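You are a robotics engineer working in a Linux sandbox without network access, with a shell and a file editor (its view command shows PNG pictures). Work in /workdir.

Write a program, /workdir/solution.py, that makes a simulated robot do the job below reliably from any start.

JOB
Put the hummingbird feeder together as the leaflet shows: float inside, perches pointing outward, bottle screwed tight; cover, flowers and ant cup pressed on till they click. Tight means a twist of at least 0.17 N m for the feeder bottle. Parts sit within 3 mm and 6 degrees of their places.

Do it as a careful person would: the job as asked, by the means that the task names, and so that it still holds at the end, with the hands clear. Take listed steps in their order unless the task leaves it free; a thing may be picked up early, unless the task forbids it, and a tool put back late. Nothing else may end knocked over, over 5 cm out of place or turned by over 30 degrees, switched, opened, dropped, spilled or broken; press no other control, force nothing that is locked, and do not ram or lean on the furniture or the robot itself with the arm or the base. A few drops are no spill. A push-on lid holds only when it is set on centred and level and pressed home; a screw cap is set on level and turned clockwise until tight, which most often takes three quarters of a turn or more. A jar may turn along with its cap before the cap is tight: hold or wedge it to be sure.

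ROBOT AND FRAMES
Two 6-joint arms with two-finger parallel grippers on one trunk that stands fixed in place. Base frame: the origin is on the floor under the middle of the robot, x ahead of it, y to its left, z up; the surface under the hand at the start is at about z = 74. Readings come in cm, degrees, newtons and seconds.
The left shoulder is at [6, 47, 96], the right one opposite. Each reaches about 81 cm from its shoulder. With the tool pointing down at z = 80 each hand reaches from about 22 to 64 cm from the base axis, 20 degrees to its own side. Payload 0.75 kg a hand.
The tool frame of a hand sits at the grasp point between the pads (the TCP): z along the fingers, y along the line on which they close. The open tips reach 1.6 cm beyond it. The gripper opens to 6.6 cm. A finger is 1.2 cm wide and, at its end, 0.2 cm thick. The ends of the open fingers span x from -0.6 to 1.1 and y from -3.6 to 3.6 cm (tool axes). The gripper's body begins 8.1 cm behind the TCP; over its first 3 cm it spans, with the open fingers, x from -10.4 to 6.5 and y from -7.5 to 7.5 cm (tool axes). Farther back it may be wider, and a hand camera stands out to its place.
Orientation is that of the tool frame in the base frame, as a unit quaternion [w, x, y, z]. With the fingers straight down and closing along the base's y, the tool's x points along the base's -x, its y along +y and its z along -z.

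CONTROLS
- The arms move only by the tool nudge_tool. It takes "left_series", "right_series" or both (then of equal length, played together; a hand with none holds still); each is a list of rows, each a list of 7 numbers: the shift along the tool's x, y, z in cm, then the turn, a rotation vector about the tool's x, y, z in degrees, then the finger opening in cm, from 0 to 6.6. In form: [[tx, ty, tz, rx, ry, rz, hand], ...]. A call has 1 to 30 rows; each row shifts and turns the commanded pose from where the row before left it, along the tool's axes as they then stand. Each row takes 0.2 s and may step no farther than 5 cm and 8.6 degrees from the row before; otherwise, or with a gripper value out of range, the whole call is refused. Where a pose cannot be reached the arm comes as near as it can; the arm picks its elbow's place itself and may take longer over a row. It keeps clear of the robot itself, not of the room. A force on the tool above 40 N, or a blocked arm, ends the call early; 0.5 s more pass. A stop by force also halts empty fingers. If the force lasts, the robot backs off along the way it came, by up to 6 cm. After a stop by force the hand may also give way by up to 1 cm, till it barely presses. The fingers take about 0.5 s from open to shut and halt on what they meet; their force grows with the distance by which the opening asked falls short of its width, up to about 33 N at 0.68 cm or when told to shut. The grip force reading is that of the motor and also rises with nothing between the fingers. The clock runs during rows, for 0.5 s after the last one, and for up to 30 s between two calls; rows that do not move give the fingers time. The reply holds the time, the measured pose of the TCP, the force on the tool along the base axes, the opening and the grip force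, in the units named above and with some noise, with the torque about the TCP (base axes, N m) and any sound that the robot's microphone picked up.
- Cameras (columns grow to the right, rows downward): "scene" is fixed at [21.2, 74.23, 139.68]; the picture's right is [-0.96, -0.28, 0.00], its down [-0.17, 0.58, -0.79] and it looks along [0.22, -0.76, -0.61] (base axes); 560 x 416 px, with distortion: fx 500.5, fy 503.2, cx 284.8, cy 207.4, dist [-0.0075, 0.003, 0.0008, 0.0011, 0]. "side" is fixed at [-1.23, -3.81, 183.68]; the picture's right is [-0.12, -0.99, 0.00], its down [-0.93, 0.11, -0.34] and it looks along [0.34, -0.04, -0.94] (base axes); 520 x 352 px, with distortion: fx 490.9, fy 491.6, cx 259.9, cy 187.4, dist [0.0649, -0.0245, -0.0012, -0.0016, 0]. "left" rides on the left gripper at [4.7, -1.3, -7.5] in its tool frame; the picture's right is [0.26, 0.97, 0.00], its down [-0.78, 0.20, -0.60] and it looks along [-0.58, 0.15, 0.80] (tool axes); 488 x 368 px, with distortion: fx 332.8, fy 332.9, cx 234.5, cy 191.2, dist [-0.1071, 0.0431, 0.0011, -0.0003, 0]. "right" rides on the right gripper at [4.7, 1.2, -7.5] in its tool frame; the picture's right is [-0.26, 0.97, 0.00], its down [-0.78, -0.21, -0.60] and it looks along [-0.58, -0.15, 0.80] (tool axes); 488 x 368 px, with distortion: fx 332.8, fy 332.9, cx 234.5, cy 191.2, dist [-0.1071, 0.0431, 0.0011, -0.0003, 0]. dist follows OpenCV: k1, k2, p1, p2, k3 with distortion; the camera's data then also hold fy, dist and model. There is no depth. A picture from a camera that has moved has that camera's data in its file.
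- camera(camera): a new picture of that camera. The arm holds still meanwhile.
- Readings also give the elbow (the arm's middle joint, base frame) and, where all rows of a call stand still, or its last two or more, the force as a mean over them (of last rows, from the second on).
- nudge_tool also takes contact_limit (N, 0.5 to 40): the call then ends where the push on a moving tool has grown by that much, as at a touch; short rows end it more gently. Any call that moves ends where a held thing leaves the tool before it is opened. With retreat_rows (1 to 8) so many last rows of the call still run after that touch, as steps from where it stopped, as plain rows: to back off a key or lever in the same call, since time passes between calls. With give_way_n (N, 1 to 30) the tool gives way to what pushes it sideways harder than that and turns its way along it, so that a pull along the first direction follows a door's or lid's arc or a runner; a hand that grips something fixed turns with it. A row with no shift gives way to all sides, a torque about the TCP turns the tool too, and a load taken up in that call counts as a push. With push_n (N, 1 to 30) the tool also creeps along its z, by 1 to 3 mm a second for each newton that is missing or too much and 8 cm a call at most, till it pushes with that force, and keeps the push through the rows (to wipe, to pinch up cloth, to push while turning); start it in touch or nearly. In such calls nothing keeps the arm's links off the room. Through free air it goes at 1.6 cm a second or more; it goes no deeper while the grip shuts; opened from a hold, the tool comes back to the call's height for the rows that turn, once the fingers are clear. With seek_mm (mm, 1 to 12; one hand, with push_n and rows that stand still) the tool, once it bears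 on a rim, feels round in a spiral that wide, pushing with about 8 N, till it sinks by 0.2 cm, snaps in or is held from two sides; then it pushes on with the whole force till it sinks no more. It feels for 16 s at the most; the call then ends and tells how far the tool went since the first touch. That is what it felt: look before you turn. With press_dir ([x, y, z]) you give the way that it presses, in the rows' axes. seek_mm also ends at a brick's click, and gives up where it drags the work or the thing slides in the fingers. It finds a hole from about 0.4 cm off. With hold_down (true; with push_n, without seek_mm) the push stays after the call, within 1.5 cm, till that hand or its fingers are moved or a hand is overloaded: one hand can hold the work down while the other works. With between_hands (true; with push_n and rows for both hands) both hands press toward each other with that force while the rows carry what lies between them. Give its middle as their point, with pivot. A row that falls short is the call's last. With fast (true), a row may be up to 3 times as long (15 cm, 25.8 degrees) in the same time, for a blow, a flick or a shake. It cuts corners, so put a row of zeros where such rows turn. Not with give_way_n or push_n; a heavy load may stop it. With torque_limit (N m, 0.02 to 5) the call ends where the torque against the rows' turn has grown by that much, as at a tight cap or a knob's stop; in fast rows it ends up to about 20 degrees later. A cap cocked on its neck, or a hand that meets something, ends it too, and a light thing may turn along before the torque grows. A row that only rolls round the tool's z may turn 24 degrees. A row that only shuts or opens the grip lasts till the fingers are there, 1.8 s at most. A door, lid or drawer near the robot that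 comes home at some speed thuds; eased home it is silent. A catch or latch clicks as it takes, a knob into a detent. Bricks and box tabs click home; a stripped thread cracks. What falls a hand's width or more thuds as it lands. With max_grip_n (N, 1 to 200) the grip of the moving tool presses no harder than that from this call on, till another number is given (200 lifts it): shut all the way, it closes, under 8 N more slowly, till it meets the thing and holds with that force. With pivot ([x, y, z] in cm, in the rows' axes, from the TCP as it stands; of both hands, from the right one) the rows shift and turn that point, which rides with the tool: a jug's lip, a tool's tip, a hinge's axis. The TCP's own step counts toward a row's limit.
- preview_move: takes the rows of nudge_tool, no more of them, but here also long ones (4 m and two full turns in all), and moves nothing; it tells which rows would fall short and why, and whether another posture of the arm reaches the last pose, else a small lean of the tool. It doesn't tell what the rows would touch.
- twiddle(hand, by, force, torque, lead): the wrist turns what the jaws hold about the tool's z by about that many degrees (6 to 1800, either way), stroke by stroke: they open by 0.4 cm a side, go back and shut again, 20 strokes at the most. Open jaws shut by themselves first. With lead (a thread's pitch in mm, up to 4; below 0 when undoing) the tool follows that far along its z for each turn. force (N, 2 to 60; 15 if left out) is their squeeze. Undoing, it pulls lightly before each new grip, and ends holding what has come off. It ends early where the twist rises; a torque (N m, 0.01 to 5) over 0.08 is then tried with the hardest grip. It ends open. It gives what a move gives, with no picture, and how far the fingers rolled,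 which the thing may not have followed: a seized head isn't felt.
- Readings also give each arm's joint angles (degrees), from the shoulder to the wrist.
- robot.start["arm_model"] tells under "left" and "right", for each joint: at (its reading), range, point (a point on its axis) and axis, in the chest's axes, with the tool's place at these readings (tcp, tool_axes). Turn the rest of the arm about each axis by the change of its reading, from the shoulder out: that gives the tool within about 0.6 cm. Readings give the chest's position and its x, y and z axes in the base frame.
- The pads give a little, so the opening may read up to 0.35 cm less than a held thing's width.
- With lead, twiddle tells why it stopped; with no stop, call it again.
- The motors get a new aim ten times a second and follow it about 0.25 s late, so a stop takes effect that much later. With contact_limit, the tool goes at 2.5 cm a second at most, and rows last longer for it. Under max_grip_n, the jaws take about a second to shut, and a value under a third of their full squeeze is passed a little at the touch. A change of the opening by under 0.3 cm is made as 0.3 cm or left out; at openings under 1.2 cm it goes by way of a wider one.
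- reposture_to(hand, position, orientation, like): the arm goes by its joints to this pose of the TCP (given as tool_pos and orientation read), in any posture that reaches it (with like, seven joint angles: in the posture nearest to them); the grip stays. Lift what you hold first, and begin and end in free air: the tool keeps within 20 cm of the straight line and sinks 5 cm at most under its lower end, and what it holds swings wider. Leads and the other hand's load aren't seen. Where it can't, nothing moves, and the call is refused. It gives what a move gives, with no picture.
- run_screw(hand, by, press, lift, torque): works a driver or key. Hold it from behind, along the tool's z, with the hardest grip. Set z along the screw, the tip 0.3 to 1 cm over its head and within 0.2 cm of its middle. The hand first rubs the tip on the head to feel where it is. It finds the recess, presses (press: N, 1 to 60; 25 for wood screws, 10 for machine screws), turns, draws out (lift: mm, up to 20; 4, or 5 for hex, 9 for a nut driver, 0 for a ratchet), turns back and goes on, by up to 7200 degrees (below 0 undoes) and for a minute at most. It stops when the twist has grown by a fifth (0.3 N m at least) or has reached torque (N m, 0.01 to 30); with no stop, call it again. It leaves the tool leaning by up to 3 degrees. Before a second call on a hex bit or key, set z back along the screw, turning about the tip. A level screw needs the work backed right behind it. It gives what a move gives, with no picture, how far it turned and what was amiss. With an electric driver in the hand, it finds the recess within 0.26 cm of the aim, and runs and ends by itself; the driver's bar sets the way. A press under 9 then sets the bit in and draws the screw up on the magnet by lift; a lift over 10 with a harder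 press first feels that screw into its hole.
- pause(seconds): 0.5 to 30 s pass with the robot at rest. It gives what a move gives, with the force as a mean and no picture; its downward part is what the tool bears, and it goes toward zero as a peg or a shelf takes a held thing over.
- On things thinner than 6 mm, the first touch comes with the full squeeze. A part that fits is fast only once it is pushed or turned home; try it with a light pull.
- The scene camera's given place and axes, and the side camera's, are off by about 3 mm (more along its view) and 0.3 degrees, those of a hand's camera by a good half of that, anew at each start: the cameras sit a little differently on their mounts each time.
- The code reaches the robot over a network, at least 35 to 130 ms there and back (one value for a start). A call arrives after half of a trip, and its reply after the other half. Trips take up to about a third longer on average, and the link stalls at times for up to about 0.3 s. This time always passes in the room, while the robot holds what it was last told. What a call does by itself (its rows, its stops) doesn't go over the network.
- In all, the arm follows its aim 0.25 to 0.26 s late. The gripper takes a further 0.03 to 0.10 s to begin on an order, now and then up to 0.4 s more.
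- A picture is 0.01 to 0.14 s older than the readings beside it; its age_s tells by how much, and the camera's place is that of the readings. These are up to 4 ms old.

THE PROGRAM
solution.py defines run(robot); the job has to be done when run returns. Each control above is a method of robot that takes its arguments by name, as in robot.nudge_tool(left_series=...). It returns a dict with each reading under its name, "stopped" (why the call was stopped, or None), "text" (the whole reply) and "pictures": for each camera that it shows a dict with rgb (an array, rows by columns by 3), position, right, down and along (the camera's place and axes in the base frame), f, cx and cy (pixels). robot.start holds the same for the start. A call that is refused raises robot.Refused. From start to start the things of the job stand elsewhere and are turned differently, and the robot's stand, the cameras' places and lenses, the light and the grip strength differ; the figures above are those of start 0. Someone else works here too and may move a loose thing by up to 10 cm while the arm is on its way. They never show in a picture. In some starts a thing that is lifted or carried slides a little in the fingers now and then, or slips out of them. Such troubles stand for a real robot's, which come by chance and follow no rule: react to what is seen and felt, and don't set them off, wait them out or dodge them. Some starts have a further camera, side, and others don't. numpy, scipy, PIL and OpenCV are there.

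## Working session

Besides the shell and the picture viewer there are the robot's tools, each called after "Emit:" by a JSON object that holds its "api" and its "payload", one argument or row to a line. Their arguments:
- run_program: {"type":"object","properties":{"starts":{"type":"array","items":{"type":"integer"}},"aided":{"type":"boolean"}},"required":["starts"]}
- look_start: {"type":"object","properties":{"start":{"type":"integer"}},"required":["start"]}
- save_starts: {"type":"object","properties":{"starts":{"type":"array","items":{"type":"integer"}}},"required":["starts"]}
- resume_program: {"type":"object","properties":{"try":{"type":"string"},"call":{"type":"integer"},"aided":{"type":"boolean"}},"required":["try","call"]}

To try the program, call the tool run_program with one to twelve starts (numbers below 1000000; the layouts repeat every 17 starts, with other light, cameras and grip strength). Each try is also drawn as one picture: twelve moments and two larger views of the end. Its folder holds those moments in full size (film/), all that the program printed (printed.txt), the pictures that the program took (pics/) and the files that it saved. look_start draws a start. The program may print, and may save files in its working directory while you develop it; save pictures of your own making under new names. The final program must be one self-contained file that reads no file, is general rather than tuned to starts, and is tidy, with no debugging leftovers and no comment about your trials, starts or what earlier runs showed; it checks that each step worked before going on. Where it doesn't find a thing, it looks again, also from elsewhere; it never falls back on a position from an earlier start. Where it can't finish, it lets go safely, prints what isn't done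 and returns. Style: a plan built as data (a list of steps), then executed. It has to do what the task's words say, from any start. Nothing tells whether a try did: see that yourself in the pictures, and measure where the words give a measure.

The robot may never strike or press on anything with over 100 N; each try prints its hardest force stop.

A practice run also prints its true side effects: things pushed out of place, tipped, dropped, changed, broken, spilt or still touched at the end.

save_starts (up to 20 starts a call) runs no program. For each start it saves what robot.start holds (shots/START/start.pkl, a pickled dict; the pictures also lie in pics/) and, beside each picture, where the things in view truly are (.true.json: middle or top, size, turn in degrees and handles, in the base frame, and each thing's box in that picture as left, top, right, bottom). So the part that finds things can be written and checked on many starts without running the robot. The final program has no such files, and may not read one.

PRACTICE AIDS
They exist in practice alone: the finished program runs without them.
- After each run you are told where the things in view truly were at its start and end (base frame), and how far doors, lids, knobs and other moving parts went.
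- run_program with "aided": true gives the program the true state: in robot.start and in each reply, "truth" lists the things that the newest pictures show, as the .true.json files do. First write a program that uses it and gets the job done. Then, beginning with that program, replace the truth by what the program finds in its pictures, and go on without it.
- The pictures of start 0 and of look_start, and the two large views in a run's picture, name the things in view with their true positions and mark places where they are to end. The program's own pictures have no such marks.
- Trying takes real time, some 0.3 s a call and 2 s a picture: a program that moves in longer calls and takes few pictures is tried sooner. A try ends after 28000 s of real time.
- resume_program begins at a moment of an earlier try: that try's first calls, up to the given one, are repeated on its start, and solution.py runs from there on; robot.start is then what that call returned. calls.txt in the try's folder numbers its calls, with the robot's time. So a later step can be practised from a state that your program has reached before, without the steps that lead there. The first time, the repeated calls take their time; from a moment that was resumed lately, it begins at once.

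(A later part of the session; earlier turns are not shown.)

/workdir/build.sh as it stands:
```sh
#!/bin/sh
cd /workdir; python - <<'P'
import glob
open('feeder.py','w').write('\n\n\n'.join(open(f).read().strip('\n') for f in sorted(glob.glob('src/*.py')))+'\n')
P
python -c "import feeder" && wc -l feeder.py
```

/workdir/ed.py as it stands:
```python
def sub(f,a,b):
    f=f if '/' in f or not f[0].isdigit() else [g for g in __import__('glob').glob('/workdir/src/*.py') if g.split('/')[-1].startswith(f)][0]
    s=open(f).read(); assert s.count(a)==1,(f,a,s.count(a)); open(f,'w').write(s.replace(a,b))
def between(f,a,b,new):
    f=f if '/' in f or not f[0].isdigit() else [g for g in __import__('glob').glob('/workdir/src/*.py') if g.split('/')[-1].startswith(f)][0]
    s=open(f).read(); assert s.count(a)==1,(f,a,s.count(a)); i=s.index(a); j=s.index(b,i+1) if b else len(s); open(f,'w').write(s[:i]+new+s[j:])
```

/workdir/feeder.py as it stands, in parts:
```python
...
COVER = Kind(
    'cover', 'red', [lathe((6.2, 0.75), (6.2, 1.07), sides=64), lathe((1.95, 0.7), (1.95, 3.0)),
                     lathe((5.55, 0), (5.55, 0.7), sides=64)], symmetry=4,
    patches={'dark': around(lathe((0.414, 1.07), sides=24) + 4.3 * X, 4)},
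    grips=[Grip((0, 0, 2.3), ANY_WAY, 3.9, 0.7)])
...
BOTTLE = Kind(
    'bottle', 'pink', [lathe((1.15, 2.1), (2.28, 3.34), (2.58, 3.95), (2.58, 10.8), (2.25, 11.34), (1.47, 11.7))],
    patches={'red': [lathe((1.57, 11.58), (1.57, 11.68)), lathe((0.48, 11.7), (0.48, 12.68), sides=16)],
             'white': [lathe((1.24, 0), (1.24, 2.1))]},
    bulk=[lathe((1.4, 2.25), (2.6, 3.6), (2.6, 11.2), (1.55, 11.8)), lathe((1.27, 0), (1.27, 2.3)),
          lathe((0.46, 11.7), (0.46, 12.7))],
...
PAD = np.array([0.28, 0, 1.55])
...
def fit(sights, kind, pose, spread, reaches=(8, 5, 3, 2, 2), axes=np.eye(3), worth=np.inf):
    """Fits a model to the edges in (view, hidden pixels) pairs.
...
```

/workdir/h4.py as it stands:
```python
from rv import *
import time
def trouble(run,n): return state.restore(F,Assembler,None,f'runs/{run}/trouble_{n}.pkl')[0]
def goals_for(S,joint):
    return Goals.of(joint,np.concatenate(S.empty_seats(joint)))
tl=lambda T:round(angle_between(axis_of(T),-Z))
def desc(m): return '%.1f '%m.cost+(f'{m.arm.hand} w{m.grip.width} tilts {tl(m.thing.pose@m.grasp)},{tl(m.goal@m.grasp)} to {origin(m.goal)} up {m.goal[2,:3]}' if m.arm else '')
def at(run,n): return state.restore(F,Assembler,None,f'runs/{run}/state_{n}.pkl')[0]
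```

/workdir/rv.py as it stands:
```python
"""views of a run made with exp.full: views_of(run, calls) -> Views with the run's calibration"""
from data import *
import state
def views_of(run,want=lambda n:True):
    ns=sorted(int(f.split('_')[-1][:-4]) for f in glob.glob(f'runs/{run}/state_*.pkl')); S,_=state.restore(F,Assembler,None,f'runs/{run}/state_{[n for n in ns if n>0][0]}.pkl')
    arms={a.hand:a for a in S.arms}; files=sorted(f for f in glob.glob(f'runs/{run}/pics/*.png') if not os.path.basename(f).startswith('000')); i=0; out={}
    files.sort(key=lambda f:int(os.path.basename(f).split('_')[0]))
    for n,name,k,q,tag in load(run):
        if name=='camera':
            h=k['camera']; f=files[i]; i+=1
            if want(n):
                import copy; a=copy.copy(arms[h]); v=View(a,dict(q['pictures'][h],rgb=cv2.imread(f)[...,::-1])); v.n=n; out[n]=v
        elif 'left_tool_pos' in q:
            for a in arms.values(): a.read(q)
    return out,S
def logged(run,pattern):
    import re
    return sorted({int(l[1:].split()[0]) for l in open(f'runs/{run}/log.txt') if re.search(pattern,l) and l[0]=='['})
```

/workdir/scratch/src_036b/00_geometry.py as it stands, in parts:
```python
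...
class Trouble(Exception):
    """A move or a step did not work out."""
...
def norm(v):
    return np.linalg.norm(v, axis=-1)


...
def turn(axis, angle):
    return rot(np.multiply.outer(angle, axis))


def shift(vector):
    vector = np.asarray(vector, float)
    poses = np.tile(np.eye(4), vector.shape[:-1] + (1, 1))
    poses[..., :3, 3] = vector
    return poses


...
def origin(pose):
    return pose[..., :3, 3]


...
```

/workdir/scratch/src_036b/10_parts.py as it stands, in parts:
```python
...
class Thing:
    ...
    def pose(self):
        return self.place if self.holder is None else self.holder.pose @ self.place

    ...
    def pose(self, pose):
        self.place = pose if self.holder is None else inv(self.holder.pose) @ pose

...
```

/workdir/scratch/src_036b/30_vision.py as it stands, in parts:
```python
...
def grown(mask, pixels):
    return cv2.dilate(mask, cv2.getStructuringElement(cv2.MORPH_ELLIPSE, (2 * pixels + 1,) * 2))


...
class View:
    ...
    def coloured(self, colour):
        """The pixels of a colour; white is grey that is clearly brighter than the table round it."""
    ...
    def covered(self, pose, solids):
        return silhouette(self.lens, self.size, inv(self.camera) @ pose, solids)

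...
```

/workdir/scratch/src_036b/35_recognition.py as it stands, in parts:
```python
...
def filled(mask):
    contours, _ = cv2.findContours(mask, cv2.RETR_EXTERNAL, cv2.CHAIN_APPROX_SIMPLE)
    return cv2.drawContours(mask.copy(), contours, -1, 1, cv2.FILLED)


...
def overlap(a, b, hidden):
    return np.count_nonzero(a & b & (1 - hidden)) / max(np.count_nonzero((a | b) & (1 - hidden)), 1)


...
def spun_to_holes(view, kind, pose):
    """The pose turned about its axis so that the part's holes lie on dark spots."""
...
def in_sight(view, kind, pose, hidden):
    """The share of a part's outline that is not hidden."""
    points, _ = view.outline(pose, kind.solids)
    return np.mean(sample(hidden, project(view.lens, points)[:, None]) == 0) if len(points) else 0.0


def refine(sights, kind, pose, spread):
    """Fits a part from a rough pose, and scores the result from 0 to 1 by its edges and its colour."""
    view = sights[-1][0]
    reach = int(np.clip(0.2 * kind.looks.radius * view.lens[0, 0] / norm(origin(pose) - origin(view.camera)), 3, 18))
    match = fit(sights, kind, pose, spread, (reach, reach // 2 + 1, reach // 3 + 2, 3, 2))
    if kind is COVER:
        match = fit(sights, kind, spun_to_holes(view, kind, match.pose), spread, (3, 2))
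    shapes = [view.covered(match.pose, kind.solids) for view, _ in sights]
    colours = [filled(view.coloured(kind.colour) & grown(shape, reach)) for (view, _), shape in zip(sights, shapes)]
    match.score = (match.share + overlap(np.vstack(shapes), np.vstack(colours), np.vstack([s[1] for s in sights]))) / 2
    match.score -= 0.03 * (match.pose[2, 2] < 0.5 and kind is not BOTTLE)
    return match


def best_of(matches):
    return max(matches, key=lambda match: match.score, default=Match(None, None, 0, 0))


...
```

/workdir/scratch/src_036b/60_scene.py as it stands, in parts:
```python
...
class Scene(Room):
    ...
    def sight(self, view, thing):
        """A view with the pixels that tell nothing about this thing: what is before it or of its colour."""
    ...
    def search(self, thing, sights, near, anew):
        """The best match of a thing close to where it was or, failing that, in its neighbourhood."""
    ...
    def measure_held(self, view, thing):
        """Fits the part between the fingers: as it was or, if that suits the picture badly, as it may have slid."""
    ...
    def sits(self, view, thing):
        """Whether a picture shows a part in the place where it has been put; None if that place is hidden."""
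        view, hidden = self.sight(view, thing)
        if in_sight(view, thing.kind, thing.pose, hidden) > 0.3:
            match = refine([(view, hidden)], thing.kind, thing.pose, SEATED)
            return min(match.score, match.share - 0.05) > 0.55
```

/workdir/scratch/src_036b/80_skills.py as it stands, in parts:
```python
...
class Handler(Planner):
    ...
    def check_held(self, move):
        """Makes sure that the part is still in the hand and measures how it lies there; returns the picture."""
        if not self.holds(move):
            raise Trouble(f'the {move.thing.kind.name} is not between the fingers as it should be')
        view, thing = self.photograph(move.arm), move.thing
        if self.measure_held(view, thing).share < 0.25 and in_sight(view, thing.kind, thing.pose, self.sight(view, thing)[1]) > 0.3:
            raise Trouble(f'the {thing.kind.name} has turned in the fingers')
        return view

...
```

```bash
cd /workdir && python ov.py 036_start131 103,105,108,110 2 && cp view/a.png view/b.png && python ov.py 036_start132 511,533,537,509 2; cat src/30_vision.py
```

```text
# ---------------------------------------------------------------- pictures

CONTRAST = {'red': (1, -0.6, -0.4), 'pink': (1, -0.6, -0.4), 'green': (-0.8, 0.7, -0.2), 'yellow': (0.5, 0.5, -1),
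            'tan': (1, 0, -1), 'white': (1 / 3, 1 / 3, 1 / 3), 'dark': (-1 / 3, -1 / 3, -1 / 3)}
RESTING = np.array([1.5, 1.5, 0.03, 0.2, 0.2, 15])
KNOWN = np.array([1.5, 1.5, 0.08, 1, 1, 15])
LOOSE = np.array([1.5, 1.5, 1.5, 8, 8, 15])
LEVEL = np.array([0.4, 0.4, 0.08, 0.15, 0.15, 2])
SEATED = np.array([0.06, 0.06, 0.06, 1, 1, 2])
HELD = np.array([0.1, 0.1, 0.1, 1.5, 1.5, 2])
SLID = np.array([0.4, 0.1, 0.4, 2, 6, 2])


def has_colour(pixels, colour):
    red, green, blue = np.moveaxis(pixels, -1, 0)
    level = np.maximum(np.maximum(red, green), blue) + 12
    warm, cool = (red - green) / level, (green - blue) / level
    if colour == 'red':
        return (warm > 0.3) & (cool < 0.15)
    if colour == 'pink':
        return (warm > 0.06) & (cool < 0.06) | (level > 250)
    if colour == 'green':
        return (cool - warm > 0.2) & (warm < -0.08) & (cool > 0.03)
    if colour == 'yellow':
        return (warm > 0) & (warm < 0.42) & (cool > 0.36)
    if colour == 'tan':
        return (warm > 0) & (warm + cool > 0.2) & (cool > 0.1) & (cool < 0.42)
    return (np.abs(warm) < 0.13) & (np.abs(cool) < 0.13) & (np.abs(warm + cool) < 0.22)


def sample(image, spots):
    spots = spots.astype(np.float32)
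    return cv2.remap(image, spots[..., 0], spots[..., 1], cv2.INTER_LINEAR, borderMode=cv2.BORDER_REPLICATE)


def project(lens, points):
    """Pixels of points given in the camera's frame."""
    return points[..., :2] / np.maximum(points[..., 2:], 0.5) * lens[[0, 1], [0, 1]] + lens[:2, 2]


def silhouette(lens, size, pose, solids):
    """The pixels covered by solids that have this pose in the camera's frame."""
    mask = np.zeros(size[::-1], np.uint8)
    for solid in solids:
        corners = np.clip(project(lens, apply(pose, solid)), -4000, 4000)
        cv2.fillConvexPoly(mask, cv2.convexHull(np.int32(np.round(corners * 16))), 1, shift=4)
    return mask


def grown(mask, pixels):
    return cv2.dilate(mask, cv2.getStructuringElement(cv2.MORPH_ELLIPSE, (2 * pixels + 1,) * 2))


def finger_mask(arm, gap):
    fingers = [np.vstack([finger(gap, side, z) for z in (PAD[2], -4.5, -6.2)]) for side in (-1, 1)]
    bumps = [box((0, 2.6), side * (gap / 2 + np.array([0, 2.2])), (-6.2, -4.4)) for side in (-1, 1)]
    return grown(silhouette(arm.lens, arm.picture_size, inv(arm.eye), fingers + bumps), 5)


class View:
    """A picture of a hand camera, freed of distortion and colour cast."""

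    def __init__(self, arm, data):
        self.arm, self.lens, self.size = arm, arm.lens, arm.picture_size
        camera = pose_from([data['right'], data['down'], data['along']], data['position'])
        self.q = arm.angles(camera @ inv(arm.mount))
        maps = cv2.initUndistortRectifyMap(self.lens, np.array(data['dist'], float), None, self.lens,
                                           tuple(map(int, self.size)), cv2.CV_32FC1)
        self.image = cv2.remap(cv2.GaussianBlur(data['rgb'] / arm.cast, (0, 0), 0.6), *maps, cv2.INTER_LINEAR)
        self.masks, self.blocked = {}, finger_mask(arm, arm.gap)
        self.blocked[:3] = self.blocked[-3:] = self.blocked[:, :3] = self.blocked[:, -3:] = 1

    @property
    def camera(self):
        return self.arm.tool(self.q) @ self.arm.eye

    def pixels(self, points):
        return project(self.lens, apply(inv(self.camera), points))

    def on_level(self, pixels, height):
        """Where the rays through these pixels meet a level plane."""
        camera = self.camera
        rays = np.concatenate([pixels, np.ones_like(pixels[..., :1])], -1) @ inv(self.lens).T @ camera[:3, :3].T
        return origin(camera) + rays * ((height - camera[2, 3]) / np.minimum(rays[..., 2], -1e-3))[..., None]

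    def coloured(self, colour):
        """The pixels of a colour; white is grey that is clearly brighter than the table round it."""
        if colour not in self.masks:
            mask = has_colour(self.image, colour)
            if colour == 'white':
                light = self.image.mean(2)
                table = np.where(mask & (self.blocked == 0), light, np.nan)[::4, ::4]
                table = np.uint8(np.nan_to_num(table, nan=np.nanmedian(np.r_[table.ravel(), 60])).clip(0, 255))
                span = int(np.clip(1.1 * self.lens[0, 0] / (self.camera[2, 3] - TABLE), 8, 60))
                mask &= light > 1.25 * cv2.resize(cv2.medianBlur(table, 2 * span + 1), light.shape[::-1])
            self.masks[colour] = cv2.morphologyEx(np.uint8(mask), cv2.MORPH_OPEN, np.ones((3, 3), np.uint8))
        return self.masks[colour]

    def covered(self, pose, solids):
        return silhouette(self.lens, self.size, inv(self.camera) @ pose, solids)

    def hiding(self, things, margin=3):
        """The pixels taken up by the fingers and these things."""
        mask = np.zeros_like(self.blocked)
        for thing in things:
            mask |= self.covered(thing.pose, thing.kind.bulk.solids)
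        return grown(mask, margin) | self.blocked

    def outline(self, pose, solids):
        """Points along the outline of the solids, in the camera's frame, with their outward normals in the picture."""
        pose, points, normals = inv(self.camera) @ pose, [], []
        for solid in solids:
            corners = apply(pose, solid)
            pixels = project(self.lens, corners)
            order = cv2.convexHull(pixels.astype(np.float32), returnPoints=False).ravel()
            order = np.r_[order, order[0]]
            sides = np.diff(pixels[order], axis=0)
            lengths = np.r_[0, np.cumsum(norm(sides))]
            marks = np.arange(1, lengths[-1], max(2.5, lengths[-1] / 400))
            points.append(np.transpose([np.interp(marks, lengths, values) for values in corners[order].T]))
            normals.append(unit(sides[:, ::-1] * [1, -1])[np.searchsorted(lengths, marks) - 1])
        points, normals = np.vstack(points), np.vstack(normals)
        if not len(points):
            return points, normals
        beyond = (project(self.lens, points) + 2 * normals)[:, None]
        keep = sample(silhouette(self.lens, self.size, pose, solids), beyond)[:, 0] == 0
        return points[keep], normals[keep]

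    def edges(self, pixels, normals, colour, reach):
        """How far outward from each pixel the colour ends, and whether such an edge is there."""
        steps = np.arange(-reach - 3, reach + 3.1, 0.5)
        strip = sample(self.image, pixels[:, None] + normals[:, None] * steps[:, None])
        level = strip @ np.float32(CONTRAST[colour])
        drop = level[:, 4:-8] - level[:, 8:-4]
        if colour == 'dark':
            drop *= level[:, 2:-10] > 0.65 * level[:, 10:-2]
        elif colour != 'white':
            inside = has_colour(strip, colour)
            shaded = inside | (strip.max(-1) < 12)
            drop *= (shaded[:, 2:-10] | shaded[:, 4:-8]) & ~(inside[:, 10:-2] & inside[:, 12:])
        steps = steps[6:-6]
        best = np.clip((drop * np.exp(-0.5 * (steps / reach) ** 2)).argmax(1), 1, len(steps) - 2)
        rows = np.arange(len(best))
        before, at, after = (np.abs(level[rows, best + k + 5] - level[rows, best + k + 7]) for k in (-1, 0, 1))
        fine = np.clip(0.5 * (before - after) / np.minimum(before - 2 * at + after, -1e-6), -1.5, 1.5)
        return steps[best] + 0.5 * fine, drop[rows, best] > 3

    def misfit(self, kind, pose, hidden, reach):
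        """The picture's edges against a model: how they move with its pose, their offsets and which were found."""
        camera, result = self.camera, [np.zeros((0, 8))]
        for colour, solids in ((kind.colour, kind.solids), *kind.patches.items()):
            points, normals = self.outline(pose, solids)
            if not len(points) or colour == 'dark' and axis_of(pose) @ unit(origin(camera) - origin(pose)) < 0.3:
                continue
            pixels = project(self.lens, points)
            offsets, found = self.edges(pixels, normals, colour, reach)
            free = sample(hidden, np.stack([pixels, pixels + normals * (offsets * found)[:, None]], 1)).max(1) == 0
            slope = np.c_[normals, -(normals * points[:, :2]).sum(1) / points[:, 2]] * self.lens[0, 0] / points[:, 2:]
            slope = slope @ camera[:3, :3].T
            lever = np.radians(np.cross(apply(camera, points) - origin(pose), slope))
            result.append(np.c_[slope, lever, offsets, found][free])
        return np.vstack(result)


@dataclass
class Match:
    """A fitted pose, how firmly the edges fix it, and the share and number of edge points that agree."""
    pose: np.ndarray
    firmness: np.ndarray
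    share: float
    points: int
    score: float = 0.0


def fit(sights, kind, pose, spread, reaches=(8, 5, 3, 2, 2), axes=np.eye(3), worth=np.inf):
    """Fits a model to the edges in (view, hidden pixels) pairs.

    `spread` tells how far it may stray along and about the `axes`; the edges count as `worth` points at the most.
    """
    start, both = pose, np.kron(np.eye(2), axes)
    prior = both @ np.diag(1 / np.square(spread)) @ both.T
    for reach in reaches:
        rows = np.vstack([view.misfit(kind, pose, hidden, reach) for view, hidden in sights])
        slopes, offsets, found, step = rows[:, :6], rows[:, 6], rows[:, 7], np.zeros(6)
        for _ in range(4):
            weights = found / (1 + ((offsets - slopes @ step) / max(reach / 3, 0.6)) ** 2) / max(reach / 3, 1) ** 2
            weights *= min(1, worth / (found.sum() + 1))
            firmness = (slopes.T * weights) @ slopes
            step = np.linalg.solve(firmness + prior, (slopes.T * weights) @ offsets - prior @ twist_to(start, pose))
        pose = twisted(pose, step)
    agree = int((found * (np.abs(offsets - slopes @ step) < 1.2)).sum())
    return Match(pose, firmness, agree / max(len(rows), 1), agree)


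def remove_cast(arm, views):
    """Balances a camera's colours so that the table in front of the robot is grey."""
    spots = grid(np.arange(32, 48), np.arange(-40, 50), [TABLE])[:, None]
    pixels = np.vstack([sample(view.image, view.pixels(spots))[sample(view.blocked, view.pixels(spots)) == 0]
                        for view in views]) + 1
    cast = np.median(pixels / pixels.mean(1, keepdims=True), axis=0)
    arm.cast = arm.cast * cast
    for view in views:
        view.image /= cast
```

View /workdir/view/b.png

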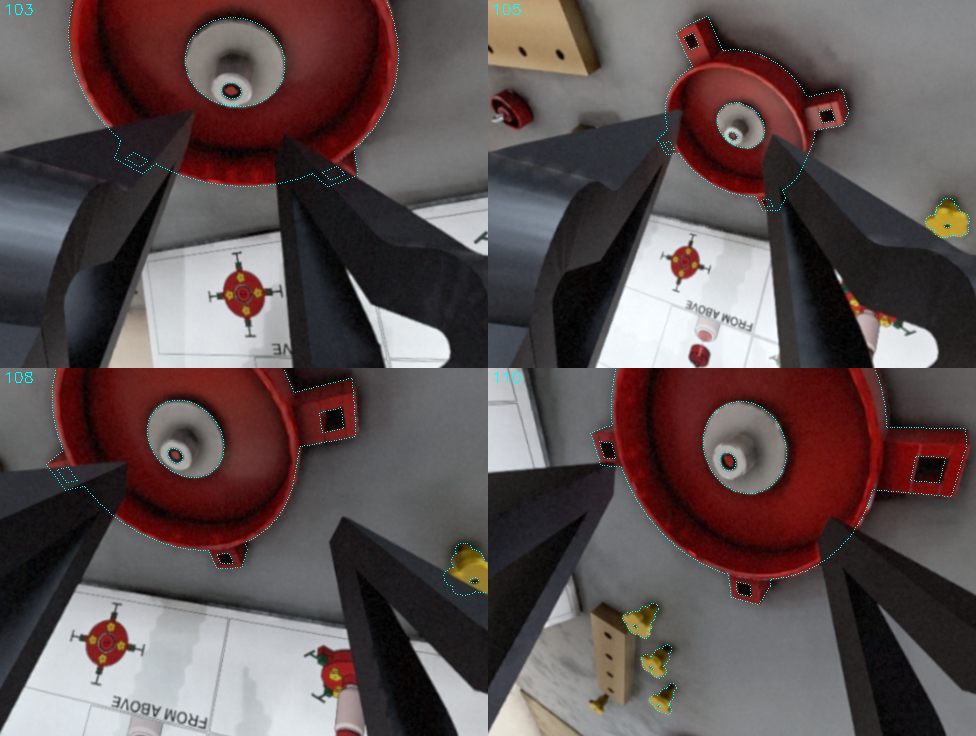

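View /workdir/view/a.png

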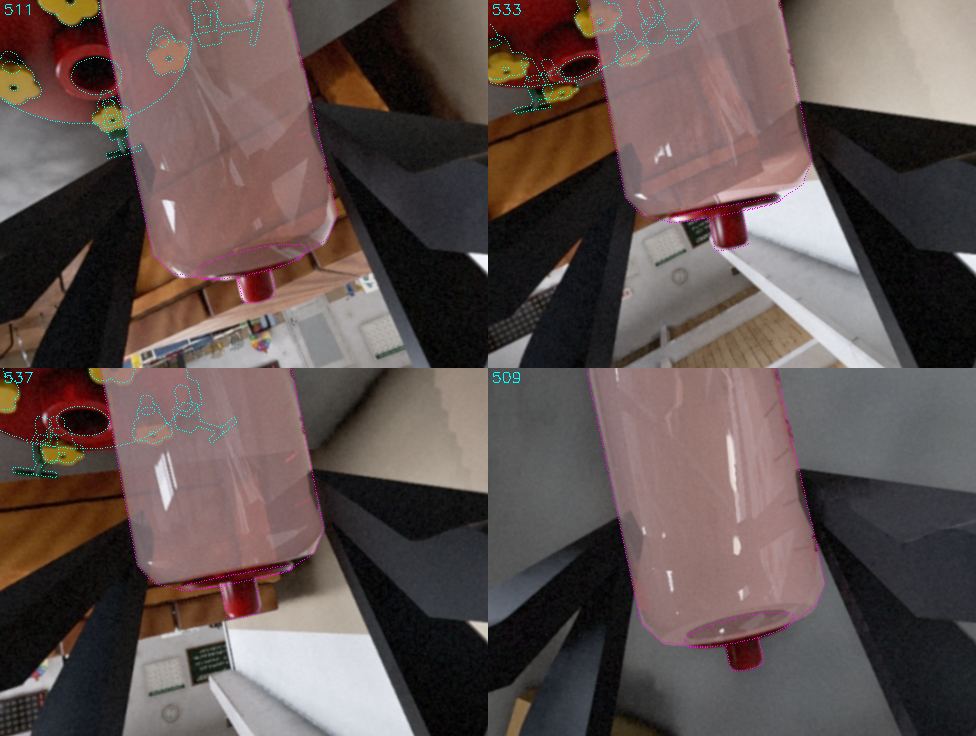

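```bash
cd /workdir && python - <<'P'
from ed import *
between('35','def refine(sights, kind, pose, spread):','def best_of(matches):','''def likeness(sights, kind, pose, reach=10):
    """How well a part's silhouette agrees with the patch of its colour, from 0 to 1."""
    shapes = [view.covered(pose, kind.solids) for view, _ in sights]
    colours = [filled(view.coloured(kind.colour) & grown(shape, reach)) for (view, _), shape in zip(sights, shapes)]
    return overlap(np.vstack(shapes), np.vstack(colours), np.vstack([hidden for _, hidden in sights]))


def refine(sights, kind, pose, spread):
    """Fits a part from a rough pose, and scores the result from 0 to 1 by its edges and its colour."""
    view = sights[-1][0]
    reach = int(np.clip(0.2 * kind.looks.radius * view.lens[0, 0] / norm(origin(pose) - origin(view.camera)), 3, 18))
    match = fit(sights, kind, pose, spread, (reach, reach // 2 + 1, reach // 3 + 2, 3, 2))
    if kind is COVER:
        match = fit(sights, kind, spun_to_holes(view, kind, match.pose), spread, (3, 2))
    match.score = (match.share + likeness(sights, kind, match.pose, reach)) / 2
    match.score -= 0.03 * (match.pose[2, 2] < 0.5 and kind is not BOTTLE)
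    return match


''')
sub('80','''        if self.measure_held(view, thing).share < 0.25 and in_sight(view, thing.kind, thing.pose, self.sight(view, thing)[1]) > 0.3:
            raise Trouble(f'the {thing.kind.name} has turned in the fingers')
''','''        share, (_, hidden) = self.measure_held(view, thing).share, self.sight(view, thing)
        if in_sight(view, thing.kind, thing.pose, hidden) > 0.3:
            if share < 0.25 and likeness([(view, hidden)], thing.kind, thing.pose) < 0.8:
                raise Trouble(f'the {thing.kind.name} has turned in the fingers')
''')
sub('60','''            return min(match.score, match.share - 0.05) > 0.55''','''            return match.share > 0.75 or match.share > 0.6 and match.score > 0.55''')
P
./build.sh; cat > j7.py <<'P'
from h4 import *
V,_=views_of('036_start132',lambda n:n==511)
S=trouble('036_start132',511); th=S.move.thing; v=V[511]; v.arm=S.move.arm; h=S.sight(v,th)[1]
for d in (0,3,6,10,20,-6,-12):
    T=v.arm.pose@shift(PAD)@turn(Y,d)@shift(-PAD)@th.place
    print(d,likeness([(v,h)],BOTTLE,T))
P
python j7.py; grep -h "sits" runs/03[356]_*/log.txt | awk '{print $5,$6,$(NF-8),$(NF-7),$(NF-6)}' | head -0; python - <<'P'
import glob,re,collections
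d=collections.defaultdict(list)
for f in glob.glob('/workdir/runs/03[356]_*/log.txt'):
    for l in open(f):
        m=re.search(r'sits (\w+) (\w+) .*share ([\d.]+) pts (\d+)',l)
        if m and m[2]!='None': d[m[1],m[2]].append(float(m[3]))
for k,v in d.items(): print(k,len(v),sorted(v)[:12])
P
```

```text
2147 feeder.py
0 0.8648145788199312
3 0.8640119639055054
6 0.8597017181438
10 0.8537287287287287
20 0.8409376927822332
-6 0.8520429114053999
-12 0.8447174319551215
('float', 'True') 33 [0.79, 0.83, 0.85, 0.87, 0.88, 0.89, 0.9, 0.9, 0.92, 0.92, 0.92, 0.92]
('perch', 'True') 254 [0.6, 0.61, 0.62, 0.62, 0.62, 0.62, 0.62, 0.62, 0.64, 0.65, 0.66, 0.67]
('bottle', 'True') 31 [0.62, 0.64, 0.7, 0.71, 0.74, 0.8, 0.83, 0.84, 0.85, 0.85, 0.86, 0.86]
('perch', 'False') 11 [0.0, 0.04, 0.09, 0.12, 0.4, 0.48, 0.5, 0.53, 0.53, 0.57, 0.62]
('bottle', 'False') 4 [0.46, 0.56, 0.58, 0.6]
('float', 'False') 4 [0.84, 0.87, 0.89, 0.92]
```

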